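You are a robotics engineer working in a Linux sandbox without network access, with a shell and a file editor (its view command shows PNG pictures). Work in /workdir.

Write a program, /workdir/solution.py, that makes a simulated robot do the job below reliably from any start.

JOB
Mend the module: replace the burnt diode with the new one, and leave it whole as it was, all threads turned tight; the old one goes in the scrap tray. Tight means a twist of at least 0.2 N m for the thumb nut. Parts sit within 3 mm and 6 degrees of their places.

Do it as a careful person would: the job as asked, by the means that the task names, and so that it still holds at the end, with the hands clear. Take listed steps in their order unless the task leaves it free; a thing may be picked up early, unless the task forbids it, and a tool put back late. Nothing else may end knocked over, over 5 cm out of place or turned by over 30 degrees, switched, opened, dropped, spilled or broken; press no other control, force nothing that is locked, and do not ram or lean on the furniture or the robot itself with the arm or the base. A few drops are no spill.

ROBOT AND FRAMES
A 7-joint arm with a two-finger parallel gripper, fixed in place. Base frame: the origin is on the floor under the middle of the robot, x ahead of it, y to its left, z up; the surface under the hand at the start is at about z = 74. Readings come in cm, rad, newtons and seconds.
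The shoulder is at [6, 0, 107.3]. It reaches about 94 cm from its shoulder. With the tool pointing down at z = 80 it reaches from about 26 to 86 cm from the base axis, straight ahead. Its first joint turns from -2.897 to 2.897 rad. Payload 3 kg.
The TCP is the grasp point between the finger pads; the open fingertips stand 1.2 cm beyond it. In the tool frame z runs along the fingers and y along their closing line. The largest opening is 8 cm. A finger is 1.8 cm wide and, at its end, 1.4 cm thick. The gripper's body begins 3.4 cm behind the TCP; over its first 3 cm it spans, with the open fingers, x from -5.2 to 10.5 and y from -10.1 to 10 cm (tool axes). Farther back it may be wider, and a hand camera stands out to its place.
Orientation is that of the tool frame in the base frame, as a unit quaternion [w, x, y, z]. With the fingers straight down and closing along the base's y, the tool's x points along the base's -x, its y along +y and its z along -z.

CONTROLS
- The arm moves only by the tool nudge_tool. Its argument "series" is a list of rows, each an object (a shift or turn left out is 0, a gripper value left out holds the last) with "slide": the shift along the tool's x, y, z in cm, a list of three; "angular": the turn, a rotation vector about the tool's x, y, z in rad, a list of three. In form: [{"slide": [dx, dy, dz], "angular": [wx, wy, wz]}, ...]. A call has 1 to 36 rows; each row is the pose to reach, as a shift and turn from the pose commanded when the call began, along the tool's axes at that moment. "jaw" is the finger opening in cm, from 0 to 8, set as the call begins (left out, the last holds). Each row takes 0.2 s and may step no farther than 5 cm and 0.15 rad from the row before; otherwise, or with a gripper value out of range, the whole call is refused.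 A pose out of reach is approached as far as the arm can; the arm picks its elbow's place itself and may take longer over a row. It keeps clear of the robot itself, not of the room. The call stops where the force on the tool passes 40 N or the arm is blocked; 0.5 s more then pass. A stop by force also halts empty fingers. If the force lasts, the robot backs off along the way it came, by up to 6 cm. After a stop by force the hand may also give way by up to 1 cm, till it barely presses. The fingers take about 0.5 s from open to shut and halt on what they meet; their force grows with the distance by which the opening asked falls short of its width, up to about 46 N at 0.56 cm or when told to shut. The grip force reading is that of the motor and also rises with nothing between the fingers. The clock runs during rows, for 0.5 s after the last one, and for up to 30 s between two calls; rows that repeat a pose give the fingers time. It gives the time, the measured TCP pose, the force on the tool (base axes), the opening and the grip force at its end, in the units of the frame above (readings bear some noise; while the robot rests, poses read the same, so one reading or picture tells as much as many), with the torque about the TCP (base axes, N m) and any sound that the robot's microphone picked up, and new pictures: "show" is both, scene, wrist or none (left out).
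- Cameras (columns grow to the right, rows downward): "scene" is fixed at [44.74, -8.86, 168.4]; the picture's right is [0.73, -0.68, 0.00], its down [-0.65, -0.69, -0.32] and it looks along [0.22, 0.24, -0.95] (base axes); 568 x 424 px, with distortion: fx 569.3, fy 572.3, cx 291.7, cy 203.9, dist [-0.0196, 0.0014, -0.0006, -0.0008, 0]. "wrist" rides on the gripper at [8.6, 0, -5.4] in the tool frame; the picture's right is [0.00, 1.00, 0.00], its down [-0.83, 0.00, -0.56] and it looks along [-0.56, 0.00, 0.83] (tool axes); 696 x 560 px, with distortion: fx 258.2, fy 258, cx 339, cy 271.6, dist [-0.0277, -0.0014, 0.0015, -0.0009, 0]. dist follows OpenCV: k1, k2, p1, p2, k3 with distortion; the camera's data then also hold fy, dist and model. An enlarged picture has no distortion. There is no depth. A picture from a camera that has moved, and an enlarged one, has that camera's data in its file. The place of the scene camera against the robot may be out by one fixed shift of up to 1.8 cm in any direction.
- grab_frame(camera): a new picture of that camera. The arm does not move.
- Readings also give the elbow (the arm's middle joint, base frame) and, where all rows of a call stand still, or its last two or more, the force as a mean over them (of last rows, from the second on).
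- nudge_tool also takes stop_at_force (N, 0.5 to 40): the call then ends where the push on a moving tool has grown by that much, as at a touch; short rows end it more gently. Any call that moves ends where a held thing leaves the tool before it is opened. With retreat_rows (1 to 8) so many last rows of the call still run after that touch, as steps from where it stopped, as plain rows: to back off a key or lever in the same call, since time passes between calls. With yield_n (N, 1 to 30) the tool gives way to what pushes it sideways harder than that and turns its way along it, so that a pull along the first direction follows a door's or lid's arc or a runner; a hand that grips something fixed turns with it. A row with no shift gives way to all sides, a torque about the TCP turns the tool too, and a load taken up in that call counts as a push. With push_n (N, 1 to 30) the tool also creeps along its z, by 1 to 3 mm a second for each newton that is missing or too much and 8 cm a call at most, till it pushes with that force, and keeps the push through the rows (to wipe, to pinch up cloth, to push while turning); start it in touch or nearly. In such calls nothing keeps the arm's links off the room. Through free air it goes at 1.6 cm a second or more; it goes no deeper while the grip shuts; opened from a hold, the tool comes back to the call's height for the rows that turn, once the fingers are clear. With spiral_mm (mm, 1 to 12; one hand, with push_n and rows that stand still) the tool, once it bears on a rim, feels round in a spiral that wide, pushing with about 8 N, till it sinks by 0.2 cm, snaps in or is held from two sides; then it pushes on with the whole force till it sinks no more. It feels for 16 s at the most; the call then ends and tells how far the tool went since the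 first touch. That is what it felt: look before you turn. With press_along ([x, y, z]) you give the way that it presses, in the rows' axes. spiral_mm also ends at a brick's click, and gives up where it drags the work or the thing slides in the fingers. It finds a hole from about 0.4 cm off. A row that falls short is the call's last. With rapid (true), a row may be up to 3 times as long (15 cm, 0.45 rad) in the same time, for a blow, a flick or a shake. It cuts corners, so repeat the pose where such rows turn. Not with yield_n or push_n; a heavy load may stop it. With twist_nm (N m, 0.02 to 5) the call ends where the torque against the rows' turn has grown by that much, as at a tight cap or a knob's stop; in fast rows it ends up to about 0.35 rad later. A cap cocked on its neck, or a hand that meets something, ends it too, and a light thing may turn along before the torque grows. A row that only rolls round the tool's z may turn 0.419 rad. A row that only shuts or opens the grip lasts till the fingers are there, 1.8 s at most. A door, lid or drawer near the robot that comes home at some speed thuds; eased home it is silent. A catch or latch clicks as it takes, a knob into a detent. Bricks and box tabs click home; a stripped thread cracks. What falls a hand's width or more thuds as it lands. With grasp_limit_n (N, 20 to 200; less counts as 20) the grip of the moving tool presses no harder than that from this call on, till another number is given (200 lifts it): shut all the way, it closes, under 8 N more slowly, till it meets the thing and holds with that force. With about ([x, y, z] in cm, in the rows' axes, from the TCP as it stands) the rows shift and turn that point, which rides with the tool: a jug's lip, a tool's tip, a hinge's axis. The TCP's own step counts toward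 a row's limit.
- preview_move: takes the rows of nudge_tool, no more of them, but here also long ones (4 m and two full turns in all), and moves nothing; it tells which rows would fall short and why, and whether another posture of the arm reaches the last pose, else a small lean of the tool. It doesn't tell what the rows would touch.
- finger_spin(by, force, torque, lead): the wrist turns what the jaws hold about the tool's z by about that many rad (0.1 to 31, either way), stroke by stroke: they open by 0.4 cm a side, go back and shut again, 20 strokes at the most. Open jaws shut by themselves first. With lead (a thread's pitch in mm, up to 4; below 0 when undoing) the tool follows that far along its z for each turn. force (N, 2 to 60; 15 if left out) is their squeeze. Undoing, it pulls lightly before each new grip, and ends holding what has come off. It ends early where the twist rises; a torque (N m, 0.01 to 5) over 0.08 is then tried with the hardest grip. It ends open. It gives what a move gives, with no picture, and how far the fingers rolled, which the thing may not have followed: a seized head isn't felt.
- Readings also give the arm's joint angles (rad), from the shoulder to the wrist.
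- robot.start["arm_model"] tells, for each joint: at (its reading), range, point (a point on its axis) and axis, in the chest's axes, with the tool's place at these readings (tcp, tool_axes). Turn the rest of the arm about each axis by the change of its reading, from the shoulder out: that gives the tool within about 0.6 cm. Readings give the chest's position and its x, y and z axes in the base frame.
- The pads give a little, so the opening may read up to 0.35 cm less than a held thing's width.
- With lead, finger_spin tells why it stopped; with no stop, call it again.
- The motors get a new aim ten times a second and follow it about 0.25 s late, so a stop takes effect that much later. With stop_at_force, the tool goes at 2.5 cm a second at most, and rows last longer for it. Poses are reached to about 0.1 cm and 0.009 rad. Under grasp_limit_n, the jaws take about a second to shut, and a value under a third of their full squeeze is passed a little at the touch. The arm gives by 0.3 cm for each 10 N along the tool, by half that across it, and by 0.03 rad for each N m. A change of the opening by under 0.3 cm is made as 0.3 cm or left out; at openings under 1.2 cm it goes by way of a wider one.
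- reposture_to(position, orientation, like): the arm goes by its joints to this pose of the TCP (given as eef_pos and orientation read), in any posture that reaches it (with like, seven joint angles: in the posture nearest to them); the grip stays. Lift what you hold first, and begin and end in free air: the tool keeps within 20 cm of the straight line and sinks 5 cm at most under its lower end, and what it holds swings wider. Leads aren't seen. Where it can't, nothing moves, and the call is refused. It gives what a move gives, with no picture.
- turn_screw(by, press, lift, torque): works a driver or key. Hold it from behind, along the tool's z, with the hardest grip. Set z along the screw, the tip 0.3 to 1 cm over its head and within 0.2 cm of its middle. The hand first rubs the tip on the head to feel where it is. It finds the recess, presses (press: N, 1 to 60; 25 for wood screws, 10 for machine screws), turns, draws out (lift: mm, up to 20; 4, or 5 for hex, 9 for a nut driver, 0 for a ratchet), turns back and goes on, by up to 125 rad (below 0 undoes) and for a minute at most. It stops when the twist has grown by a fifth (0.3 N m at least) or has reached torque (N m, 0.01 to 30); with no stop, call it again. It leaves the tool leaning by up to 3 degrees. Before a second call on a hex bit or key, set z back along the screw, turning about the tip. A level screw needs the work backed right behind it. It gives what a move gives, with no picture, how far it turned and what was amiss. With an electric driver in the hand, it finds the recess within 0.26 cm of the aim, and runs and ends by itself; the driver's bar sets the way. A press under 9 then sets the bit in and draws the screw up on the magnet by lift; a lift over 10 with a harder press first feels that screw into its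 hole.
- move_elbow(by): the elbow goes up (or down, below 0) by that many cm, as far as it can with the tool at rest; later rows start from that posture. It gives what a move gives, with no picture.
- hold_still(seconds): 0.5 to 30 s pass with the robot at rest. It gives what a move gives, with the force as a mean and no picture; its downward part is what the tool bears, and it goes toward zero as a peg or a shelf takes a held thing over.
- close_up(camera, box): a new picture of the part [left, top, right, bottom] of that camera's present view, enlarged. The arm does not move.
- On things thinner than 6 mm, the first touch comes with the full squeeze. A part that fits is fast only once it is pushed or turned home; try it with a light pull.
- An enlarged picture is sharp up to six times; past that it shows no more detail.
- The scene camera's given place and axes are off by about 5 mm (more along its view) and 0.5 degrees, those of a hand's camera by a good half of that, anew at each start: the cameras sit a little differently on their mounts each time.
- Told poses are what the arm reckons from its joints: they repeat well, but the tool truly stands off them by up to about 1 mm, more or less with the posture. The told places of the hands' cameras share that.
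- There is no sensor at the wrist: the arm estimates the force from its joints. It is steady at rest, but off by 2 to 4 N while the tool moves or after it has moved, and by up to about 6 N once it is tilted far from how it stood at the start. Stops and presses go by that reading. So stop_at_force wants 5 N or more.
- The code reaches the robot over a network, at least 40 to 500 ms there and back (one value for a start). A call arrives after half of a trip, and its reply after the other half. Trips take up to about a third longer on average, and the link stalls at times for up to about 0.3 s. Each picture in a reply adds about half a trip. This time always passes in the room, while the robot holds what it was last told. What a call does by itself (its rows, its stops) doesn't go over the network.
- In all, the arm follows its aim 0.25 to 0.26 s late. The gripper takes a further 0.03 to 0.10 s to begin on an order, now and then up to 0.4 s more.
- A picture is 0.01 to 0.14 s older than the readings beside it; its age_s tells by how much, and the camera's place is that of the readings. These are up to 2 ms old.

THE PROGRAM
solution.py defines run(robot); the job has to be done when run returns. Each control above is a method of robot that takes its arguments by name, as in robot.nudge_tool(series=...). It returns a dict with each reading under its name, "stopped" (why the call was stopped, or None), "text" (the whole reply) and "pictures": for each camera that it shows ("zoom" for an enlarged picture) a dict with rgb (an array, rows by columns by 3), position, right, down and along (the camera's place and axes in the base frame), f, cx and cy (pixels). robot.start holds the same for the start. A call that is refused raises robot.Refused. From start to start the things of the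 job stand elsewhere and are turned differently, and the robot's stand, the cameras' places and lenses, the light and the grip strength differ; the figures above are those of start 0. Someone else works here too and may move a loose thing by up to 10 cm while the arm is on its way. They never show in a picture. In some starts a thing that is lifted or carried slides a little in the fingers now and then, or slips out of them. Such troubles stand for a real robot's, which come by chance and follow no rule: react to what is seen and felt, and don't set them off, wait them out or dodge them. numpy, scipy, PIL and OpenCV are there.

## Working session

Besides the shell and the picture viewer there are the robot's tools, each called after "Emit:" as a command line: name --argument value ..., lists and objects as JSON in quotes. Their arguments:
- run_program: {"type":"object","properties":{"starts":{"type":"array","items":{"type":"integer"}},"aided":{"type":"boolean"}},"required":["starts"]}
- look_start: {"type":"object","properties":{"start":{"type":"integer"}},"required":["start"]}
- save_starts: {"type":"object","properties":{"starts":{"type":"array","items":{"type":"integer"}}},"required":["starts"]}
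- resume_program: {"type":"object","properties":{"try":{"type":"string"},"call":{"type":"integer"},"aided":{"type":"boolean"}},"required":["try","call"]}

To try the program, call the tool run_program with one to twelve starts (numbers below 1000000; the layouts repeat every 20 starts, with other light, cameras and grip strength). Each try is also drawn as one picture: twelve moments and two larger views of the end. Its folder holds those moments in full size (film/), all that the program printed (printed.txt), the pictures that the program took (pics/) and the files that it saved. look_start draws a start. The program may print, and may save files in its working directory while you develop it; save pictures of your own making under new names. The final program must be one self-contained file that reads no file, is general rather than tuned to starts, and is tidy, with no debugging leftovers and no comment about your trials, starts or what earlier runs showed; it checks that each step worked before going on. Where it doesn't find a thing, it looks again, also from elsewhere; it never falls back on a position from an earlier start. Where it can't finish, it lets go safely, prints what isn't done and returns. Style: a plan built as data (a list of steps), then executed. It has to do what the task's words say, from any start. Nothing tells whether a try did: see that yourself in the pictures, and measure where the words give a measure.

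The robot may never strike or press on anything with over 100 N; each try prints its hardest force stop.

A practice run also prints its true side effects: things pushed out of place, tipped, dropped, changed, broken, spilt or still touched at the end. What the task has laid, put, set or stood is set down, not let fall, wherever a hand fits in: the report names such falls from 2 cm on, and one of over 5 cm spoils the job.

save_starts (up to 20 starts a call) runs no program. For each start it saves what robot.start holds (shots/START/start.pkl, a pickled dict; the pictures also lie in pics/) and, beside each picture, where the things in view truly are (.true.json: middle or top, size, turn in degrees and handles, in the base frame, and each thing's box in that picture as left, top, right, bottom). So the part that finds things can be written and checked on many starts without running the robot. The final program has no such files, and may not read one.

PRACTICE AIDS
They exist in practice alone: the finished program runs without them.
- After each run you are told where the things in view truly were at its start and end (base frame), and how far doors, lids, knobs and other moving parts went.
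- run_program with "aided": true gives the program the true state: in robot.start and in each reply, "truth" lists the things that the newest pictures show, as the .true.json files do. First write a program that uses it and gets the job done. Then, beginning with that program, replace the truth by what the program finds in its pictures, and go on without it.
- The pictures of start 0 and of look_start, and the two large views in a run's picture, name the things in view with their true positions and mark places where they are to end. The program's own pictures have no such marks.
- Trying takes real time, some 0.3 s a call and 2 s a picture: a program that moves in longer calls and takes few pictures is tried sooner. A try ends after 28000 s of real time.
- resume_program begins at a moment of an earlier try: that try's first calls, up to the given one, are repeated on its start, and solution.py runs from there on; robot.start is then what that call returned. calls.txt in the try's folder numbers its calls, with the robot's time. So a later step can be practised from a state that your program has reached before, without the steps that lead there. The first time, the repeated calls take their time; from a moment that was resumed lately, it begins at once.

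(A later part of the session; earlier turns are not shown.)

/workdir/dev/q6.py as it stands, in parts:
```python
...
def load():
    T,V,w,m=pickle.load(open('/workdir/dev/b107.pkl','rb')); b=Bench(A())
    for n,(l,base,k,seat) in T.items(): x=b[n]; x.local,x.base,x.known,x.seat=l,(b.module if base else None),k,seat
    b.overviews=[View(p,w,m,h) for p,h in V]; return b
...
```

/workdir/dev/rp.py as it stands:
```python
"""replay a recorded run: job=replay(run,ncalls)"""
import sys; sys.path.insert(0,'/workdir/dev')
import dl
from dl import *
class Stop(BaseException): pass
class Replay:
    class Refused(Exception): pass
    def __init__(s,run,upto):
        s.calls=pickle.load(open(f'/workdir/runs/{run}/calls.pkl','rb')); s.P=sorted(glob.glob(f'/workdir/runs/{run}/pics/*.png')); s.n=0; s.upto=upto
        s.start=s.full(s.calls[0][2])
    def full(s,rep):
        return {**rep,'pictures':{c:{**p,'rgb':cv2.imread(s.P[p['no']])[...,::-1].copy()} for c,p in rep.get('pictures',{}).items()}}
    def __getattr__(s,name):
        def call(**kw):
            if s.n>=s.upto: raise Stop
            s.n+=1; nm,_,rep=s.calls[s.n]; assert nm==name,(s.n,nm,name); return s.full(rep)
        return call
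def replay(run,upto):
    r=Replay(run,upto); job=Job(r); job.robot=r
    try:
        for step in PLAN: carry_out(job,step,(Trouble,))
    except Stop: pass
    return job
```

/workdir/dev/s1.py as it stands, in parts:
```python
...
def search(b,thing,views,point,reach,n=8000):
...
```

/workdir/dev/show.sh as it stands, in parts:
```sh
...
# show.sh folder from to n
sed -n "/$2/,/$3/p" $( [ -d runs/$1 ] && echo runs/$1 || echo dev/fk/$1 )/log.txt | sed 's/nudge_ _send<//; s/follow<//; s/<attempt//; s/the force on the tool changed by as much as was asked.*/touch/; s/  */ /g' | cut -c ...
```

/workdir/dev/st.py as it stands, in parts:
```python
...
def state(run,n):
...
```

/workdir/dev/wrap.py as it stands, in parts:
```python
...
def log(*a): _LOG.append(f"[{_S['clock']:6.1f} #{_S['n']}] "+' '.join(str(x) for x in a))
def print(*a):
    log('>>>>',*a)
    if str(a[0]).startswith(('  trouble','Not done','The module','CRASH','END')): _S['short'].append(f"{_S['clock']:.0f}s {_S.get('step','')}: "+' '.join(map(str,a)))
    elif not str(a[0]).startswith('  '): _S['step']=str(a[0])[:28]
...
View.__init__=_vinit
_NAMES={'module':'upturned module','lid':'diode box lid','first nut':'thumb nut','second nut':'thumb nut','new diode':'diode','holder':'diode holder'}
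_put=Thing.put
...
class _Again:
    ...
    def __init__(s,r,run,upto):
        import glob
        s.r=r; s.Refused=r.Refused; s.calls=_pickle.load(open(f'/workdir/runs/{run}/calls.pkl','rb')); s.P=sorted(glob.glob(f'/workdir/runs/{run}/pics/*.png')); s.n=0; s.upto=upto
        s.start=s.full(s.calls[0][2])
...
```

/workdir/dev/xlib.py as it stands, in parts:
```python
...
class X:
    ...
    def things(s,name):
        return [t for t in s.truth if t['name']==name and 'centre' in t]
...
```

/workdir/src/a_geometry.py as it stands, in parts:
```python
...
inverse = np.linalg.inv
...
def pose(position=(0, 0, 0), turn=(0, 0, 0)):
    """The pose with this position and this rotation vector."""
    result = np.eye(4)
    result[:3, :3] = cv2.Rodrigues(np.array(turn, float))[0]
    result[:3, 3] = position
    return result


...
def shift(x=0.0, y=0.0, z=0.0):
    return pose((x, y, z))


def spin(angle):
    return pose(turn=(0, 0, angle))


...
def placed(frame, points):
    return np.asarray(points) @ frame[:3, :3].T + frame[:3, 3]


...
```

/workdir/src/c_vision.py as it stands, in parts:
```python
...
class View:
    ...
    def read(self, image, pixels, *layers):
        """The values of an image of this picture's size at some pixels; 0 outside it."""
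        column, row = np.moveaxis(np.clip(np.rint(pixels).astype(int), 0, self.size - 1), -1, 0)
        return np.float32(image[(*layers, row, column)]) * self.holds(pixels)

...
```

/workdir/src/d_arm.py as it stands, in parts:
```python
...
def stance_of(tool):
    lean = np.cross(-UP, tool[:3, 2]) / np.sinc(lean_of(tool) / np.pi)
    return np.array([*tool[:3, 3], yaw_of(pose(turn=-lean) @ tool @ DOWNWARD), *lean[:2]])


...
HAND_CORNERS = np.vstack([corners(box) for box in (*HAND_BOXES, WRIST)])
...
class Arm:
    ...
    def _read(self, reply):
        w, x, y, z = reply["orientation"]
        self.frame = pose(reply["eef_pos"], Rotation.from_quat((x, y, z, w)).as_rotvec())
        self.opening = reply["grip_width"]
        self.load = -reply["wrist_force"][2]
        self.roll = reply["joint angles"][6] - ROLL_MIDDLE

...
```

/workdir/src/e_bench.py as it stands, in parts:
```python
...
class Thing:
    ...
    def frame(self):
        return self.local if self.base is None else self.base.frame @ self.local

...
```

```bash
cd /workdir; python - <<'E'
import pickle,glob,re,collections,os
C=collections.defaultdict(list)
for f in sorted(glob.glob('runs/*/log.txt')):
    L=open(f).read().split('\n')
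    for i,l in enumerate(L):
        if 'trouble: it slipped' in l or 'trouble: induced' in l:
            m=[re.search(r'put (.*?) lose',x) for x in L[i:i+3]]; m=[x for x in m if x]
            if not m: continue
            nm=m[0][1]
            t=[re.search(r'tilt (\d+)',x) for x in L[i+2:] if f'put {nm} note' in x]
            C[(nm.split()[-1],'real' if 'slipped' in l else 'induced')].append(int(t[0][1]) if t and t[0] else None)
for k,v in sorted(C.items()): print(k,len(v),sorted(v,key=lambda x:-1 if x is None else x))
print(len(glob.glob('runs/*/log.txt')))
E
sed -n '/>>>> plug in the new/,/>>>> put the heat/p' runs/050_start178/log.txt | grep "put new\|>>>>\|stopped in\|DROP" | sed 's/nudge_ _send<//; s/follow<//; s/<attempt//; s/  */ /g' | cut -c1-165 | head -60
```

```text
('diode', 'induced') 54 [0, 0, 0, 1, 1, 1, 2, 71, 74, 74, 74, 74, 74, 74, 74, 74, 74, 74, 74, 74, 74, 74, 74, 74, 74, 84, 90, 90, 90, 90, 90, 90, 90, 90, 90, 90, 90, 90, 90, 90, 90, 90, 90, 90, 90, 90, 90, 90, 90, 90, 90, 90, 90, 129]
('diode', 'real') 7 [None, 2, 90, 90, 90, 90, 90]
('lid', 'induced') 14 [0, 0, 0, 0, 0, 0, 0, 0, 0, 1, 7, 15, 19, 20]
('lid', 'real') 8 [0, 0, 0, 0, 0, 0, 9, 17]
('nut', 'induced') 44 [0, 0, 0, 0, 0, 0, 0, 0, 0, 0, 0, 0, 0, 0, 0, 0, 0, 0, 0, 0, 0, 0, 0, 0, 0, 10, 10, 13, 14, 14, 44, 44, 90, 90, 180, 180, 180, 180, 180, 180, 180, 180, 180, 180]
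('nut', 'real') 20 [None, 0, 0, 0, 0, 0, 0, 0, 0, 0, 0, 144, 174, 180, 180, 180, 180, 180, 180, 180]
('sink', 'induced') 22 [0, 0, 0, 0, 0, 0, 0, 0, 0, 0, 0, 0, 0, 0, 0, 0, 0, 1, 10, 10, 12, 90]
('sink', 'real') 6 [0, 0, 13, 180, 180, 180]
152
[ 745.7 #291] >>>> plug in the new diode
[ 757.2 #295] put new diode check<look_closely<pick [ 30.16 79.75 74. 0. -0. -70.77] err [0.16 0.15 0.05] yaw -0.8 tilt 0
[ 766.2 #299] put new diode seize<pick<bring hand [ 30.17 79.74 74. 19.92 -14.39 -69.71] err [ 0.07 0.17 -0.05] yaw 0.2 tilt 22
[ 768.4 #300] !!!! DROP new diode [29.05 79.38 80.13]
[ 770.9 #302] >>>> trouble: induced drop
[ 770.9 #302] put new diode lose<recover [ 30.13 79.72 78.53 19.8 -14.39 -69.72] err [7.93 2.65 5.17] yaw 1.2 tilt 90
[ 798.5 #316] put new diode note<_identify<find [ 20.54 76.61 74.6 -76.68 56.23 -56.23] err [0.13 0.12 0. ] yaw -0.5 tilt 90
[ 830.8 #320] put new diode check<look_closely<pick [ 20.56 76.57 74.6 -77.06 55.46 -55.46] err [0.14 0.09 0. ] yaw 0.5 tilt 90
[ 856.8 #324] put new diode seize<pick<bring hand [ 20.61 76.58 74.6 -77.14 55.47 -55.36] err [-0.01 0.01 0. ] yaw 0.6 tilt 88
[ 869.0 #327] put new diode check_in_hand<hover<set_down hand [ 3.41 52.26 77.89 -84.18 37.69 -39.77] err [ 0.04 0.14 -0. ] yaw 0.4 tilt 88
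[ 874.4 #329] _dfollow 15 {'stop_at_force': 6.0} [ 4.49 52.85 75.48] F [-1.3, -0.3, 0.7] w 2.59 45.7 q7 -0.112 stopped in row 14: the force on the tool changed by as
[ 874.4 #329] put new diode leave<set_down<bring [ 3.34 52.13 74.6 -83.69 39.13 -39.13] err [-0.02 0.2 0. ] yaw 0.9 tilt 89
[ 893.1 #335] put new diode check<look_closely<pick [ 3.48 52.03 74.6 -83.42 39.97 -39.97] err [0.13 0.07 0. ] yaw -0.2 tilt 90
[ 906.8 #339] put new diode seize<pick<bring hand [ 3.47 52.04 74.6 -83.29 39.97 -39.77] err [0.12 0.09 0. ] yaw -0.1 tilt 90
[ 919.3 #342] put new diode check_in_hand<hover<set_down hand [ 3.75 57.28 80.12 -57.97 161.25 -26.8 ] err [0.04 0.15 0.04] yaw -0.4 tilt 160
[ 924.6 #344] _dfollow 15 {'stop_at_force': 6.0} [ 4.5 55.97 76.04] F [-1.1, -0.8, 0.1] w 1.69 46.2 q7 0.162 stopped in row 14: the force on the tool changed by as m
[ 924.6 #344] put new diode leave<set_down<bring [ 4.1 56.66 76.7 61.37 -169.22 0. ] err [ 0.2 -0.04 -0.15] yaw -0.1 tilt 160
[ 947.3 #354] put new diode note<_identify<find [ 4.49 56.16 76.7 -61.97 168.99 0. ] err [0.09 0.06 0.05] yaw 0.3 tilt 180
[ 965.6 #358] put new diode check<look_closely<pick [ 4.51 56.16 76.7 -61.43 169.19 0. ] err [0.11 0.06 0.05] yaw -0.1 tilt 180
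[ 978.8 #361] put new diode seize<pick<bring hand [ 4.51 56.16 76.7 61.87 -168.97 0.12] err [ 0.11 0.16 -0.05] yaw 0.2 tilt 180
[ 991.1 #364] put new diode check_in_hand<hover<set_down hand [ 11.48 47.94 79.14 9.86 -111.34 6.45] err [ 0.04 0.03 -0.06] yaw 0.4 tilt 112
[ 996.2 #366] _dfollow 15 {'stop_at_force': 6.0} [10.38 47.81 75.86] F [-2.0, 0.9, -0.2] w 1.12 45.8 q7 -1.422 stopped in row 13: the force on the tool changed by as
[ 996.2 #366] put new diode leave<set_down<bring [ 11.62 47.96 74.9 7.77 -89.76 7.77] err [ 0.19 0.03 -0.4 ] yaw 151.6 tilt 112
[1020.3 #376] put new diode note<_identify<find [ 11.66 48.12 74.9 8.8 -89.69 8.8 ] err [0.14 0.15 0. ] yaw 148.7 tilt 90
[1051.1 #388] put new diode note<_identify<find [ 4.6 50.63 74.9 8.95 -89.68 8.95] err [0.08 0.16 0. ] yaw 113.9 tilt 90
[1061.1 #390] put new diode check<look_closely<pick [ 4.77 50.58 74.9 8.43 -89.71 8.43] err [0.24 0.13 0. ] yaw 113.2 tilt 90
[1065.2 #393] put new diode lose<reach_for<pick [ 4.77 50.58 74.9 8.43 -89.71 8.43] err [0.24 0.13 0. ] yaw 113.2 tilt 90
[1065.2 #393] >>>> trouble: the fingers met something on their way to the new diode
[1088.1 #403] put new diode note<_identify<find [ 4.6 50.62 74.9 8.68 -89.7 8.68] err [0.08 0.16 0. ] yaw -108.6 tilt 90
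[1105.1 #407] put new diode check<look_closely<pick [ 4.73 50.6 74.9 8.39 -89.72 8.39] err [0.2 0.15 0. ] yaw -109.0 tilt 90
[1114.2 #410] put new diode lose<reach_for<pick [ 4.73 50.6 74.9 8.39 -89.72 8.39] err [0.2 0.15 0. ] yaw -109.0 tilt 90
[1114.2 #410] >>>> trouble: the fingers met something on their way to the new diode
[1136.9 #420] put new diode note<_identify<find [ 4.63 50.63 74.9 8.83 -89.68 8.83] err [0.1 0.17 0. ] yaw 66.7 tilt 90
[1154.5 #424] put new diode check<look_closely<pick [ 4.73 50.59 74.9 8.37 -89.72 8.37] err [0.2 0.14 0. ] yaw 66.1 tilt 90
[1162.7 #427] put new diode lose<reach_for<pick [ 4.73 50.59 74.9 8.37 -89.72 8.37] err [0.2 0.14 0. ] yaw 66.1 tilt 90
[1162.7 #427] >>>> trouble: the fingers met something on their way to the new diode
[1184.9 #437] put new diode note<_identify<find [ 4.62 50.61 74.9 8.87 -89.68 8.87] err [0.1 0.15 0. ] yaw -124.3 tilt 90
[1201.9 #441] put new diode check<look_closely<pick [ 4.72 50.56 74.9 8.4 -89.71 8.4 ] err [0.19 0.11 0. ] yaw -124.9 tilt 90
[1210.0 #444] put new diode lose<reach_for<pick [ 4.72 50.56 74.9 8.4 -89.71 8.4 ] err [0.19 0.11 0. ] yaw -124.9 tilt 90
[1210.0 #444] >>>> trouble: the fingers met something on their way to the new diode
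[1232.1 #454] put new diode note<_identify<find [ 4.62 50.63 74.9 8.7 -89.69 8.7 ] err [0.1 0.17 0. ] yaw -25.6 tilt 90
[1247.3 #458] put new diode check<look_closely<pick [ 4.76 50.57 74.9 8.34 -89.72 8.34] err [0.23 0.12 0. ] yaw -26.0 tilt 90
[1254.8 #461] put new diode lose<reach_for<pick [ 4.76 50.57 74.9 8.34 -89.72 8.34] err [0.23 0.12 0. ] yaw -26.0 tilt 90
[1254.8 #461] >>>> trouble: the fingers met something on their way to the new diode
[1276.9 #471] put new diode note<_identify<find [ 4.64 50.61 74.9 8.8 -89.69 8.8 ] err [0.11 0.14 0. ] yaw 115.7 tilt 90
[1296.3 #476] _dfollow 16 {'stop_at_force': 6.0} [ 2.87 50.31 77.1 ] F [-2.4, 0.0, -0.2] w 0.0 35.2 q7 -0.796 stopped in row 14: the force on the tool changed by as 
[1297.4 #477] put new diode lose<drag<look_closely [ 6.8 52.05 74.9 8.8 -89.69 8.8 ] err [2.28 1.49 0. ] yaw 26.7 tilt 90
[1319.8 #487] put new diode note<_identify<find [ 6.79 52.12 74.9 8.8 -89.69 8.8 ] err [0.06 0.16 0. ] yaw -132.6 tilt 90
[1328.7 #489] put new diode check<look_closely<pick [ 6.93 52.11 74.9 8.47 -89.71 8.47] err [0.21 0.16 0. ] yaw -133.0 tilt 90
[1336.5 #493] put new diode seize<pick<bring hand [ 6.93 52.15 74.9 8.69 -89.68 8.41] err [ 0.2 0.1 -0. ] yaw 91.1 tilt 90
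[1346.2 #497] put new diode check_in_hand<hover<pivot hand [ 10.72 46.63 76.96 -0.5 0.23 -170.17] err [ 0.12 0.13 -0.29] yaw -0.2 tilt 0
[1351.4 #499] _dfollow 15 {'stop_at_force': 6.0} [ 9.62 46.38 76.18] F [1.3, -1.4, -1.1] w 1.12 45.6 q7 -0.421 stopped in row 14: the force on the tool changed by as
[1351.4 #499] put new diode pivot<bring<seat [ 10.63 46.52 74. -0. -0. -170.12] err [ 0.13 0.02 -0.05] yaw -0.1 tilt 1
[1356.7 #502] put new diode seize<pivot<bring hand [ 10.63 46.52 74. 0.17 -0.17 -170.02] err [ 0.03 0.13 -0.05] yaw -0.0 tilt 0
[1367.3 #506] put new diode check_in_hand<hover<bring hand [ 32.51 44.53 82.84 0.88 2.01 -49.65] err [ 0.14 -0.01 -0.02] yaw 0.3 tilt 0
[1373.7 #509] _dfollow 25 {'stop_at_force': 6.0} [32.28 44.66 78.78] F [-0.8, -0.4, -1.8] w 1.1 45.5 q7 1.616 stopped in row 17: the force on the tool changed by as 
[1375.2 #510] _dfollow 10 {'stop_at_force': 6.0} [32.26 44.64 78.6 ] F [-0.6, -0.8, 0.3] w 1.1 45.7 q7 1.614 stopped in row 4: the force on the tool changed by as mu
[1376.9 #511] _dfollow 10 {'stop_at_force': 6.0} [32.27 44.63 78.43] F [0.1, 0.3, -2.3] w 1.1 46.5 q7 1.613 stopped in row 5: the force on the tool changed by as muc
[1391.5 #512] nudge_ press_down<seat<fit 10 {'press_along': [0.03767962320376807, -0.0044399556004440476, 0.9992800071999279], 'push_n': 24, 'spiral_mm': 3} [32.37 4
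[1406.2 #519] >>>> put the heat sink back
```

```bash
cd /workdir/dev; export PYTHONPATH=$PYTHONPATH:.; export OMP_NUM_THREADS=1 OPENBLAS_NUM_THREADS=1; python - <<'E'
from dl import *
import re
for run in ['050_start173','050_start178']:
  C=pickle.load(open(f'/workdir/runs/{run}/calls.pkl','rb'))
  prev=None
  for i,(nm,kw,rep) in enumerate(C):
    for t in rep.get('truth') or []:
        if t['name']=='upturned module' and 'centre' in t: M=shift(*t['centre'][:2],74)@spin(np.radians(t['yaw']))
    if 'orientation' in rep:
        w,x,y,z=rep['orientation']; T=pose(rep['eef_pos'],Rotation.from_quat((x,y,z,w)).as_rotvec())
        if rep.get('stopped') and 'limit' in rep['stopped'] and 'series' in kw:
            k=int(re.search(r'row (\d+)',rep['text'])[1])
            for kk in (k-3,k-2,k-1):
                r=kw['series'][max(kk,0)]; A=inverse(M)@prev@pose(r.get('slide',(0,0,0)),r.get('angular',(0,0,0)))
                P=placed(A,HAND_CORNERS); j=P[:,0].argmin()
                print(run,i,kk+1,len(kw['series']),A[:3,3],'head',np.degrees(stance_of(A)[3]).round(),'xmin',P[j],HAND_CORNERS[j],'ymin',P[:,1].min().round(1))
            print(rep['text'][-330:].replace('\n',' | '))
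        prev=T
E
```

```text
050_start173 277 10 14 [-34.508 -14.164  10.173] head 121.0 xmin [-44.835 -16.6    13.719] [-3.3 10.1 -3.5] ymin -25.5
050_start173 277 11 14 [-35.07  -14.404   9.911] head 114.0 xmin [-45.628 -15.466  13.454] [-3.3 10.1 -3.5] ymin -25.9
050_start173 277 12 14 [-35.447 -14.567   9.737] head 109.0 xmin [-46.058 -14.7    13.277] [-3.3 10.1 -3.5] ymin -26.0
out the tool's z of: [2.094, -4.538] | chest position: [-0.0, -0.01, 107.3] | chest axes: [[1.0, 0.0, 0.0], [0.0, 1.0, 0.0001], [0.0, -0.0001, 1.0]] | stops so far: 1, the hardest at 40 N | stopped in row 12: the force on the tool passed its limit at 40 N (the readings are from after the stop); the commanded pose is now the measured one
050_start173 285 11 14 [-35.099 -14.38    9.817] head 114.0 xmin [-45.734 -15.52   21.754] [ -3.3  10.1 -12. ] ymin -25.9
050_start173 285 12 14 [-35.475 -14.544   9.637] head 109.0 xmin [-46.166 -14.754  21.577] [ -3.3  10.1 -12. ] ymin -26.1
050_start173 285 13 14 [-35.663 -14.627   9.547] head 107.0 xmin [-46.352 -14.372  21.488] [ -3.3  10.1 -12. ] ymin -26.1
 z of: [2.094, -4.712] | chest position: [0.01, -0.01, 107.3] | chest axes: [[1.0, 0.0001, -0.0001], [-0.0001, 1.0, 0.0001], [0.0001, -0.0001, 1.0]] | stops so far: 2, the hardest at 48 N | stopped in row 13: the force on the tool passed its limit at 48 N (the readings are from after the stop); the commanded pose is now the measured one
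050_start173 293 11 14 [-35.07 -14.35   9.84] head 114.0 xmin [-45.753 -15.405  21.742] [ -3.3  10.1 -12. ] ymin -25.9
050_start173 293 12 14 [-35.446 -14.51    9.656] head 109.0 xmin [-46.176 -14.638  21.561] [ -3.3  10.1 -12. ] ymin -26.0
050_start173 293 13 14 [-35.634 -14.591   9.564] head 106.0 xmin [-46.358 -14.254  21.471] [ -3.3  10.1 -12. ] ymin -26.0
out the tool's z of: [2.094, -4.712] | chest position: [-0.0, -0.02, 107.3] | chest axes: [[1.0, 0.0, 0.0], [0.0, 1.0, 0.0002], [0.0, -0.0002, 1.0]] | stops so far: 3, the hardest at 48 N | stopped in row 13: the force on the tool passed its limit at 40 N (the readings are from after the stop); the commanded pose is now the measured one
050_start173 301 10 14 [-34.527 -14.155  10.087] head 121.0 xmin [-44.957 -16.587  22.012] [ -3.3  10.1 -12. ] ymin -25.5
050_start173 301 11 14 [-35.088 -14.394   9.816] head 114.0 xmin [-45.746 -15.452  21.741] [ -3.3  10.1 -12. ] ymin -25.9
050_start173 301 12 14 [-35.464 -14.556   9.636] head 109.0 xmin [-46.172 -14.685  21.561] [ -3.3  10.1 -12. ] ymin -26.0
 tool's z of: [2.094, -4.538] | chest position: [-0.0, -0.01, 107.3] | chest axes: [[1.0, 0.0, -0.0001], [0.0, 1.0, 0.0001], [0.0001, -0.0001, 1.0]] | stops so far: 4, the hardest at 48 N | stopped in row 12: the force on the tool passed its limit at 40 N (the readings are from after the stop); the commanded pose is now the measured one
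050_start173 309 10 14 [-34.515 -14.124  10.079] head 122.0 xmin [-44.887 -16.604  22.044] [ -3.3  10.1 -12. ] ymin -25.5
050_start173 309 11 14 [-35.077 -14.365   9.807] head 114.0 xmin [-45.684 -15.47   21.773] [ -3.3  10.1 -12. ] ymin -25.9
050_start173 309 12 14 [-35.453 -14.528   9.626] head 109.0 xmin [-46.115 -14.704  21.592] [ -3.3  10.1 -12. ] ymin -26.0
a turn about the tool's z of: [2.094, -4.538] | chest position: [-0.0, 0.0, 107.3] | chest axes: [[1.0, 0.0, 0.0], [0.0, 1.0, 0.0], [0.0, 0.0, 1.0]] | stops so far: 5, the hardest at 48 N | stopped in row 12: the force on the tool passed its limit at 40 N (the readings are from after the stop); the commanded pose is now the measured one
050_start173 317 10 14 [-34.552 -14.124  10.082] head 122.0 xmin [-44.908 -16.599  22.062] [ -3.3  10.1 -12. ] ymin -25.5
050_start173 317 11 14 [-35.117 -14.367   9.812] head 114.0 xmin [-45.708 -15.467  21.792] [ -3.3  10.1 -12. ] ymin -25.9
050_start173 317 12 14 [-35.494 -14.531   9.632] head 109.0 xmin [-46.141 -14.702  21.612] [ -3.3  10.1 -12. ] ymin -26.0
 tool's z of: [2.094, -4.538] | chest position: [-0.0, -0.01, 107.3] | chest axes: [[1.0, 0.0, -0.0001], [0.0, 1.0, 0.0001], [0.0001, -0.0001, 1.0]] | stops so far: 6, the hardest at 48 N | stopped in row 12: the force on the tool passed its limit at 40 N (the readings are from after the stop); the commanded pose is now the measured one
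050_start178 621 8 13 [-5.03   0.186  7.531] head -90.0 xmin [-15.188   3.385  19.509] [  3.3 -10.1 -12. ] ymin -6.4
050_start178 621 9 13 [-5.029  0.186  7.386] head -90.0 xmin [-15.188   3.384  19.364] [  3.3 -10.1 -12. ] ymin -6.4
050_start178 621 10 13 [-5.029  0.186  7.242] head -90.0 xmin [-15.188   3.384  19.22 ] [  3.3 -10.1 -12. ] ymin -6.4
turn about the tool's z of: [5.411, -1.571] | chest position: [-0.0, -0.01, 107.3] | chest axes: [[1.0, 0.0, 0.0], [0.0, 1.0, 0.0], [0.0, 0.0, 1.0]] | stops so far: 1, the hardest at 40 N | stopped in row 10: the force on the tool passed its limit at 40 N (the readings are from after the stop); the commanded pose is now the measured one
```

```bash
cd /workdir; grep -n "#61[5-9]\]\|#62[0-6]\]" runs/050_start178/log.txt | sed 's/nudge_ _send<//; s/follow<//; s/<attempt//; s/  */ /g' | cut -c1-250; echo; n=$(grep -n "passed its limit" runs/048_start152/log.txt | head -1 | cut -d: -f1); sed -n "$((n-8)),$((n+4))p" runs/048_start152/log.txt | sed 's/nudge_ _send<//; s/follow<//; s/<attempt//; s/  */ /g' | cut -c1-250
```

```text
867:[1639.1 #615] set_jaw<seize 2 {'jaw': 0} [20.62 48.89 76.22] F [-2.1, 0.1, -2.7] w 2.5 46.1 q7 -0.869
868:[1639.1 #615] put first nut seize<pick<bring hand [ 20.58 48.94 74.6 0. 0.21 -140.31] err [ 0.08 0.04 -0.05] yaw -54.3 tilt 0
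869:[1641.1 #616] _dfollow 6 {} [20.56 48.9 78.21] F [-2.0, 1.0, -2.7] w 2.5 46.0 q7 -0.876
870:[1645.6 #617] _dfollow 19 {} [29.45 48.42 83.62] F [0.0, -0.5, -1.1] w 2.5 45.9 q7 -2.51
871:[1645.6 #618] fit fit_simplest<check_in_hand<hover pic [192] share 0.93 change [ 0.05 -0. -0.12 -0. -0.2 -0. ] 0.0s
872:[1645.6 #618] fit fit_simplest<check_in_hand<hover pic [192] share 0.93 change [ 0.08 0. -0.15 0. -0.05 -0. ] 0.0s
873:[1645.6 #618] fit fit_simplest<check_in_hand<hover pic [192] share 0.93 change [ 0.09 0. -0.15 0. -0.02 -0. ] 0.0s
874:[1645.6 #618] put first nut check_in_hand<hover<bring hand [ 29.44 48.41 82.12 -0.19 -0.08 -49.51] err [0.14 0.11 0.07] yaw -54.5 tilt 0
875:[1645.6 #619] fit confirm_module<seat<start_thread pic [193] share 0.84 change [-0. -0.02 0. 0. 0. -0.01] 0.1s
876:[1647.7 #620] _dfollow 2 {} [29.41 48.38 83.63] F [0.0, -0.5, -0.8] w 2.5 46.1 q7 -2.51
877:[1650.3 #621] _dfollow 13 {'stop_at_force': 6.0} [29.4 48.32 81.56] F [-0.8, -1.1, -0.8] w 2.5 46.3 q7 -2.484 stopped in row 10: the force on the tool passed its limit at 40 N (the readings are from after the stop); the MISS [-0.02 -0.04 0.76]
878:[1650.3 #621] put module start_thread<screw_on [ 32.63 44.5 74. 0. 0. -49.59] err [0.13 0.1 0.05] yaw 0.4 tilt 0
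879:[1655.2 #622] _dfollow 21 {} [29.35 48.24 81.55] F [0.6, -0.1, 1.6] w 2.5 45.9 q7 0.056
880:[1658.1 #623] _dfollow 10 {} [29.31 48.34 81.51] F [-1.9, -1.3, 1.7] w 2.5 45.3 q7 1.241
881:[1658.1 #623] put first nut start_thread<screw_on hand [ 29.39 48.31 79.93 0. 0. -49.59] err [ 0.09 0.11 -0.02] yaw -170.6 tilt 0
882:[1659.4 #624] set_jaw<start_thread 2 {'jaw': 3.92} [29.31 48.34 81.41] F [-0.2, -1.4, -0.6] w 3.91 0.1 q7 1.243
883:[1660.6 #625] _dfollow 2 {} [29.38 48.28 81.51] F [0.5, -1.5, -1.0] w 3.91 0.0 q7 1.253
884:[1664.0 #626] stroke<swing_back 13 {'jaw': 3.92} [29.35 48.29 81.46] F [-0.5, 0.8, -2.5] w 3.91 0.1 q7 -2.796

[ 535.7 #231] fit fit_simplest<check_in_hand<hover pic [58] share 0.57 change [ 0.07 -0.02 0.04 -0. -0.21 0. ] 0.0s
[ 535.7 #231] fit fit_simplest<check_in_hand<hover pic [58] share 0.90 change [ 0.22 -0.1 -0.07 0. 0.18 0. ] 0.0s
[ 535.7 #231] fit fit_simplest<check_in_hand<hover pic [58] share 0.92 change [ 0.22 -0.1 -0.07 0. 0.2 0. ] 0.0s
[ 535.7 #231] put second nut check_in_hand<hover<bring hand [ 62.23 20.41 82.03 0.05 -0.41 -91.26] err [0.13 0.12 0.08] yaw 177.7 tilt 0
[ 535.7 #232] fit confirm_module<seat<start_thread pic [59] share 0.66 change [-0.02 -0.01 0. 0. 0. 0. ] 0.1s
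[ 537.6 #233] move 2 {} [61.82 20.25 83.53] F [0.5, 0.3, -0.6] w 2.61 45.5 q7 -2.405
[ 540.1 #234] feel 13 {'stop_at_force': 6.0} [61.82 20.17 81.8 ] F [-0.8, 0.3, -0.4] w 2.61 46.2 q7 -2.389 stopped in row 9: the force on the tool changed by as much as was asked; the commanded pose now lies on the ro MISS [ 0.02 -0.06 0.99]
[ 541.6 #235] feel 7 {'stop_at_force': 6.0} [61.83 20.19 81.81] F [0.9, -1.1, -0.5] w 2.61 46.0 q7 -2.388 stopped in row 4: the force on the tool changed by as much as was asked; the commanded pose now lies on the ro MISS [ 0.03 -0.04 1. ]
[ 542.8 #236] nudge_ press_down<seat<start_thread 10 {'press_along': [0.004043478391287522, 0.003955489741823033, 0.9999840020637338], 'push_n': 8} [61.79 20.14 81.51] F [0.8, -0.3, -1.5] w 2.61 46.5 q7 -2.386 stopped in row 3: the force on the tool 
[ 542.8 #236] put module start_thread<screw_on [ 62.09 25.24 74. -0. -0. -91.07] err [0.09 0.04 0.05] yaw -0.1 tilt 0
[ 547.5 #237] start_thread 20 {} [62.14 20.35 81.48] F [-2.2, -3.3, 3.1] w 2.61 46.5 q7 0.061
[ 550.5 #238] start_thread 11 {} [62.12 20.18 81.46] F [-4.3, 2.5, 1.3] w 2.61 45.8 q7 1.395
[ 550.5 #238] put second nut start_thread<screw_on hand [ 61.99 20.24 79.93 -0. -0. -91.07] err [-0.11 -0.06 -0.02] yaw 62.9 tilt 0
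```

```bash
cd /workdir/dev; cat st.py; cat resume.txt; grep -n "#32[4-7]\]" ../runs/050_start174/log.txt | cut -c1-150; grep -n "#27[0-3]\]" ../runs/050_start173/log.txt | cut -c1-150;  grep -n "#38[6-9]\]" ../runs/050_start178/log.txt | cut -c1-150
```

```text
"""state(run,n): bench of a recorded run after n calls (replayed with that run's own code), in today's classes"""
from rp import *
def _old(run,n):
    f=f'/workdir/dev/cache/{run}_{n}.pkl'; os.makedirs('/workdir/dev/cache',exist_ok=True)
    if not os.path.exists(f):
        import types; m=types.ModuleType('old'); sys.modules['old']=m; G=m.__dict__; exec(compile(open(f'/workdir/runs/{run}/solution.py').read(),'old','exec'),G)
        try: G['_run'](G['_Rec'](Replay(run,n)))
        except Stop: pass
        j=G['_S']['job']
        pickle.dump(dict(things={k:(t.local,'arm' if t.base is j.arm else t.base and 'module',t.known,t.seat) for k,t in j.bench.things.items()},
            white=j.eyes.white,mounting=j.eyes.mounting,over=[v.no for v in j.bench.overviews]),open(f,'wb'))
    return pickle.load(open(f,'rb'))
def state(run,n):
    s=_old(run,n); r=Replay(run,n); job=Job(r); job.eyes.white=s['white']; job.eyes.mounting=s['mounting']
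    def view(no):
        for name,kw,rep in r.calls:
            if 'orientation' in rep: last=rep
            for c,p in rep['pictures'].items():
                if p['no']==no:
                    keep=dict(vars(job.arm)); job.arm._read(last)
                    v=job.eyes._view(r.full(rep)['pictures'][c]); vars(job.arm).update(keep); v.no=no; return v
    for name,kw,rep in r.calls[:n+1]:
        if 'orientation' in rep: job.arm._read(rep); job.arm.aim=job.arm.frame
    job.bench.overviews=[view(k) for k in s['over']]
    for k,(local,base,known,seat) in s['things'].items():
        t=job.bench[k]; t.local,t.known,t.seat=local,known,seat; t.base={'arm':job.arm,'module':job.module,None:None}[base]
    job.view=view; return job
[('042_start127',143,9,9),('042_start141',313,10,10),('042_start143',322,10,10)]
452:[ 803.9 #324]      nudge_ _send<follow<_dfollow 14 {'jaw': 8.0} [40.36 63.73 84.31] F [0.1, 3.2, 0.1] w 8.0 0.0 q7 -0.75
453:[ 803.9 #325] fit _fit_seated<_identify<find pic [83, 84] share 0.37 change [ 0.41 -0.14  0.18 -1.06 -2.87  0.04] 0.2s
454:[ 803.9 #325] fit _identify<find<locate pic [83, 84] share 0.75 change [ 0.03 -0.02  0.01  0.54 -1.7  -0.31] 0.1s
455:[ 803.9 #325] fit _identify<find<locate pic [83, 84] share 0.69 change [ 0.01 -0.01  0.   -0.    0.    0.28] 0.1s
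456:[ 803.9 #325] fit _identify<find<locate pic [83, 84] share 0.75 change [ 0.01  0.03 -0.06  0.64 -1.24  0.08] 0.1s
457:[ 803.9 #325] fit _identify<find<locate pic [83, 84] share 0.69 change [ 0.02 -0.01  0.    0.    0.    0.29] 0.1s
458:[ 803.9 #325] fit _identify<find<locate pic [83, 84] share 0.44 change [ 0.02  0.2  -0.18  5.87 -1.44  2.03] 0.1s
459:[ 803.9 #325] fit _identify<find<locate pic [83, 84] share 0.54 change [ 0.07 -0.08 -0.01 -0.09 -0.41 -0.18] 0.1s
460:[ 803.9 #325] fit _identify<find<locate pic [83, 84] share 0.50 change [-0.   -0.01  0.    0.   -0.    0.38] 0.1s
461:[ 803.9 #325]   put heat sink note<_identify<find  [  40.36   63.84   75.76  -81.41 -160.46    2.26] err [-0.15  0.03 -0.04] yaw 179.2 tilt 180
462:[ 809.4 #326]      nudge_ _send<follow<_dfollow 7 {'jaw': 8.0} [30.43 65.56 86.06] F [1.4, 1.1, -0.1] w 8.0 0.1 q7 -0.972
463:[ 809.4 #327] fit inspect<bring<seat pic [85] share 0.86 change [ 0.    0.03  0.    0.    0.   -0.04] 0.1s
464:[ 809.4 #327]   put module inspect<bring<seat  [ 30.45  65.59  74.     0.     0.   -44.04] err [-0.05 -0.01  0.05] yaw -0.0 tilt 0
392:[ 691.8 #270]      nudge_ _send<follow<_dfollow 24 {} [ 5.84 63.07 79.85] F [-1.4, -1.4, -0.2] w 0.0 32.9 q7 -0.468 stopped in row 19: the held th
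393:[ 691.8 #270] >>>>   trouble: it slipped out of the fingers
394:[ 691.8 #270]   put new diode lose<recover<attempt  [   5.05   62.52   80.14 -134.9   -28.29  -69.67] err [ 3.55 -6.46  4.84] yaw -65.7 tilt 90
395:[ 693.0 #271]      nudge_ _send<set_jaw<let_go 2 {'jaw': 1.3} [ 5.85 63.07 79.86] F [-1.4, -1.5, -0.1] w 1.3 0.1 q7 -0.468
396:[ 695.2 #272]      nudge_ _send<follow<_dfollow 8 {} [ 6.29 62.28 83.79] F [-1.9, -2.3, -0.8] w 1.3 0.1 q7 -0.541
397:[ 701.5 #273]      nudge_ _send<follow<_dfollow 28 {'jaw': 8.0} [ 6.42 63.58 86.53] F [1.0, 0.2, 0.3] w 7.99 0.2 q7 0.672
535:[1051.1 #387]      nudge_ _send<follow<_dfollow 16 {'jaw': 8.0} [ 8.84 47.92 84.01] F [-1.4, 0.3, -3.2] w 7.99 0.0 q7 -1.215
536:[1051.1 #388] fit _fit_seated<_identify<find pic [130, 131] share 0.00 change [-0.  0.  0.  0.  0.  0.] 0.0s
537:[1051.1 #388] fit _identify<find<locate pic [130, 131] share 0.76 change [-0.01  0.02 -0.05  0.35  1.43  1.98] 0.1s
538:[1051.1 #388] fit _identify<find<locate pic [130, 131] share 0.72 change [-0.01  0.01  0.   -0.   -0.    0.05] 0.1s
539:[1051.1 #388] fit _identify<find<locate pic [130, 131] share 0.72 change [ 0.01 -0.01  0.03  0.25  0.56 -0.3 ] 0.1s
540:[1051.1 #388] fit _identify<find<locate pic [130, 131] share 0.67 change [-0.    0.01  0.    0.   -0.    1.53] 0.1s
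541:[1051.1 #388] fit _identify<find<locate pic [130, 131] share 0.71 change [ 0.01  0.02 -0.01  0.6   0.59  2.19] 0.1s
542:[1051.1 #388] fit _identify<find<locate pic [130, 131] share 0.69 change [-0.    0.    0.    0.   -0.   -0.02] 0.1s
543:[1051.1 #388] fit _identify<find<locate pic [130, 131] share 0.58 change [ 0.01 -0.01 -0.01  0.53  1.62  0.78] 0.1s
544:[1051.1 #388] fit _identify<find<locate pic [130, 131] share 0.61 change [ 0.02 -0.01  0.   -0.   -0.   -1.04] 0.1s
545:[1051.1 #388]   put new diode note<_identify<find  [  4.6   50.63  74.9    8.95 -89.68   8.95] err [0.08 0.16 0.  ] yaw 113.9 tilt 90
546:[1061.1 #389]      nudge_ _send<follow<_dfollow 26 {'jaw': np.float64(4.5)} [ 2.23 50.14 79.93] F [0.4, -0.9, -1.3] w 4.5 0.1 q7 2.047
```

```bash
cd /workdir/dev; export PYTHONPATH=$PYTHONPATH:.; export OMP_NUM_THREADS=1 OPENBLAS_NUM_THREADS=1; (python -c "
import st; j=st.state('050_start174',326); print({k:(t.known,t.frame[:3,3]) for k,t in j.bench.things.items() if t.local is not None})" &
python -c "
import st; j=st.state('050_start173',272); print(j.bench['new diode'].known)
j=st.state('050_start178',389); print({k:(t.known,t.frame[:3,3]) for k,t in j.bench.things.items() if t.local is not None})"; wait) 2>&1 | tail; grep -n "#39[0-4]\]" ../runs/050_start178/log.txt | cut -c1-220; python - <<'E'
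import pickle
C=pickle.load(open('/workdir/runs/050_start178/calls.pkl','rb'))
for i in (376,388,390,403):
    print(i,[(t['name'],t['centre'],t['yaw']) for t in C[i][2].get('truth',[]) if 'centre' in t])
E
```

```text
  File "old", line 980, in _send
  File "old", line 2360, in _order
  File "old", line 968, in _order
  File "old", line 2356, in call
  File "/workdir/dev/rp.py", line 16, in call
    s.n+=1; nm,_,rep=s.calls[s.n]; assert nm==name,(s.n,nm,name); return s.full(rep)
                                          ^^^^^^^^
AssertionError: (92, 'close_up', 'nudge_tool')
False
{'module': (True, array([32.45, 44.54, 74.  ])), 'lid': (True, array([10.95, 62.4 , 74.  ])), 'heat sink': (True, array([42.48, 22.25, 74.  ])), 'first nut': (True, array([20.31, 48.76, 74.6 ])), 'second nut': (True, array([29.9 , 37.22, 74.6 ])), 'new diode': (True, array([ 4.6 , 50.63, 74.9 ])), 'burnt diode': (True, array([54.12, 27.53, 75.3 ])), 'sound diode': (True, array([30.72, 46.62, 75.1 ])), 'other sound diode': (True, array([34.18, 42.47, 75.1 ])), 'scrap tray': (np.True_, array([53.96, 29.5 , 74.  ])), 'holder': (True, array([19.51, 66.57, 74.  ])), 'leaflet': (True, array([51.97, 60.04, 74.  ]))}
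547:[1061.1 #390] fit fit_simplest<_fit_loose<check pic [132] share 0.99 change [ 0.16 -0.02  0.   -0.   -0.   -0.66] 0.1s
548:[1061.1 #390]   put new diode check<look_closely<pick  [  4.77  50.58  74.9    8.43 -89.71   8.43] err [0.24 0.13 0.  ] yaw 113.2 tilt 90
549:[1063.1 #391]      nudge_ _send<follow<_dfollow 2 {'jaw': np.float64(2.5)} [ 2.37 50.15 79.92] F [-0.1, -0.6, -2.5] w 2.5 0.1 q7 2.061
550:[1064.2 #392]      nudge_ _send<follow<_dfollow 2 {} [ 2.37 50.15 79.91] F [-0.1, -0.6, -2.5] w 2.5 0.0 q7 2.061
551:[1065.2 #393]      nudge_ _send<follow<_dfollow 13 {'stop_at_force': 6.0} [ 2.37 50.14 79.91] F [-0.1, -0.8, -2.6] w 2.5 0.2 q7 2.061 MISS [0.02 0.02 4.05]
552:[1065.2 #393]   put new diode lose<reach_for<pick  [  4.77  50.58  74.9    8.43 -89.71   8.43] err [0.24 0.13 0.  ] yaw 113.2 tilt 90
553:[1065.2 #393] >>>>   trouble: the fingers met something on their way to the new diode
554:[1066.5 #394]      nudge_ _send<set_jaw<let_go 2 {'jaw': 3.8} [ 2.42 50.1  79.91] F [-0.1, -0.4, -2.8] w 3.8 0.1 q7 2.061
376 [('upturned module', [32.3, 44.5, 77.1], -50.0), ('heat sink', [42.3, 22.2, 74.6], -140.0), ('diode box lid', [10.9, 62.3, 75.6], -51.0), ('diode', [30.6, 46.5, 76.5], -50.0), ('diode', [10.2, 47.7, 74.9], 10.0), ('diode', [34.0, 42.4, 76.5], -50.0), ('thumb nut', [20.3, 48.8, 75.3], -85.0), ('thumb nut', [29.9, 37.3, 75.3], -57.0), ('burnt diode', [54.0, 28.8, 75.3], 91.0), ('diode holder', [19.8, 66.2, 74.8], -45.0)]
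388 [('upturned module', [32.3, 44.5, 77.1], -50.0), ('heat sink', [42.3, 22.2, 74.6], -140.0), ('diode box lid', [10.9, 62.3, 75.6], -51.0), ('diode', [30.6, 46.5, 76.5], -50.0), ('diode', [3.2, 50.2, 74.9], 6.0), ('diode', [34.0, 42.4, 76.5], -50.0), ('thumb nut', [20.3, 48.8, 75.3], -85.0), ('thumb nut', [29.9, 37.3, 75.3], -57.0), ('burnt diode', [54.0, 28.8, 75.3], 91.0), ('diode holder', [19.8, 66.2, 74.8], -45.0)]
390 [('upturned module', [32.3, 44.5, 77.1], -50.0), ('heat sink', [42.3, 22.2, 74.6], -140.0), ('diode box lid', [10.9, 62.3, 75.6], -51.0), ('diode', [30.6, 46.5, 76.5], -50.0), ('diode', [3.2, 50.2, 74.9], 6.0), ('diode', [34.0, 42.4, 76.5], -50.0), ('thumb nut', [20.3, 48.8, 75.3], -85.0), ('thumb nut', [29.9, 37.3, 75.3], -57.0), ('burnt diode', [54.0, 28.8, 75.3], 91.0), ('diode holder', [19.8, 66.2, 74.8], -45.0)]
403 [('upturned module', [32.3, 44.5, 77.1], -50.0), ('heat sink', [42.3, 22.2, 74.6], -140.0), ('diode box lid', [10.9, 62.3, 75.6], -51.0), ('diode', [30.6, 46.5, 76.5], -50.0), ('diode', [3.2, 50.2, 74.9], 6.0), ('diode', [34.0, 42.4, 76.5], -50.0), ('thumb nut', [20.3, 48.8, 75.3], -85.0), ('thumb nut', [29.9, 37.3, 75.3], -57.0), ('burnt diode', [54.0, 28.8, 75.3], 91.0), ('diode holder', [19.8, 66.2, 74.8], -45.0)]
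```

```bash
cd /workdir/dev; export PYTHONPATH=$PYTHONPATH:.; grep -n "#8[6-9]\]\|#9[0-4]\]" ../runs/050_start174/log.txt | cut -c1-200; python - <<'E' 2>&1 | tail -12
import st,sys
try: j=st.state('050_start174',326); print('ok')
except AssertionError:
    print('\n'.join(l[:200] for l in sys.modules['old'].__dict__['_LOG'][-8:]))
E
```

```text
107:[ 233.8 #86] fit fit_simplest<check_in_hand<hover pic [21] share 0.77 change [ 0.01  0.04 -0.06  0.    0.19  0.  ] 0.0s
108:[ 233.8 #86] fit fit_simplest<check_in_hand<hover pic [21] share 0.91 change [-0.02  0.08 -0.05 -0.    0.12  0.  ] 0.0s
109:[ 233.8 #86] fit fit_simplest<check_in_hand<hover pic [21] share 0.91 change [-0.02  0.08 -0.05 -0.    0.1   0.  ] 0.0s
110:[ 233.8 #86]   put second nut check_in_hand<hover<set_down hand [  35.41   54.05   77.64    0.02   -0.4  -163.49] err [-0.09 -0.05  0.09] yaw -172.5 tilt 0
111:[ 235.2 #87]      nudge_ _send<follow<_dfollow 2 {} [35.61 54.05 79.11] F [-0.9, 0.6, 1.0] w 2.57 46.4 q7 -0.508
112:[ 238.3 #88]      nudge_ _send<follow<_dfollow 15 {'stop_at_force': 6.0} [35.55 54.09 76.16] F [0.0, 0.9, 0.9] w 2.57 45.2 q7 -0.489 stopped in row 13: the force on the tool changed by as much as 
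113:[ 238.3 #88]   put second nut leave<set_down<put_aside  [  35.49   54.08   74.6    -0.     -0.   -163.8 ] err [-0.01 -0.02 -0.05] yaw -171.8 tilt 0
114:[ 239.5 #89]      nudge_ _send<set_jaw<let_go 2 {'jaw': np.float64(3.9000000000000004)} [35.55 54.09 76.16] F [0.2, 1.4, 0.2] w 3.86 0.0 q7 -0.489
115:[ 241.7 #90]      nudge_ _send<follow<_dfollow 8 {} [35.61 54.09 80.16] F [-0.3, 1.0, 0.6] w 3.86 0.0 q7 -0.513
116:[ 241.7 #90] >>>> take off the lid
117:[ 244.0 #91]      nudge_ _send<follow<_dfollow 8 {'jaw': 8.0} [30.72 65.61 86.02] F [-0.4, 1.1, 1.7] w 7.96 0.1 q7 -0.913
118:[ 244.0 #92] fit inspect<look_closely<pick pic [22] share 0.81 change [-0.12  0.06  0.    0.    0.   -0.14] 0.1s
119:[ 244.0 #92]   put module inspect<look_closely<pick  [ 30.53  65.71  74.     0.     0.   -43.95] err [-0.07  0.01  0.05] yaw 0.1 tilt 0
120:[ 245.9 #93]      nudge_ _send<follow<_dfollow 5 {'jaw': np.float64(6.8999999999999995)} [30.57 65.68 83.02] F [1.3, 1.1, 0.4] w 6.86 0.1 q7 -0.899
121:[ 246.9 #94]      nudge_ _send<follow<_dfollow 2 {} [30.58 65.68 83.03] F [1.3, 1.1, 0.4] w 6.86 0.1 q7 -0.899
[ 235.2 #87]      nudge_ _send<follow<_dfollow 6 {} [35.61 54.05 79.11] F [-0.9, 0.6, 1.0] w 2.57 46.4 q7 -0.508 MISS [ 0.12 -0.02 -2.02]
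[ 238.3 #88]      nudge_ _send<follow<_dfollow 2 {} [35.55 54.09 76.16] F [0.0, 0.9, 0.9] w 2.57 45.2 q7 -0.489 stopped in row 13: the force on the tool changed by as much as was asked; the commanded 
[ 238.3 #88] >>>>   trouble: the arm was held up
[ 239.5 #89]      nudge_ _send<follow<_dfollow 6 {} [35.55 54.09 76.16] F [0.2, 1.4, 0.2] w 3.86 0.0 q7 -0.489 MISS [ 0.  0. -2.]
[ 239.5 #89]   put second nut lose<lift<recover  [  35.55   54.09   74.63   -0.     -0.23 -163.99] err [ 0.05 -0.01  0.08] yaw -172.0 tilt 0
[ 241.7 #90]      nudge_ _send<set_jaw<let_go 2 {'jaw': 5.16} [35.61 54.09 80.16] F [-0.3, 1.0, 0.6] w 3.86 0.0 q7 -0.513 MISS [0.06 0.   4.  ]
[ 244.0 #91]      nudge_ _send<follow<_dfollow 8 {} [30.72 65.61 86.02] F [-0.4, 1.1, 1.7] w 7.96 0.1 q7 -0.913 MISS [-4.89 11.52  1.86]
[ 244.0 #91] >>>>   trouble: the arm was held up
```

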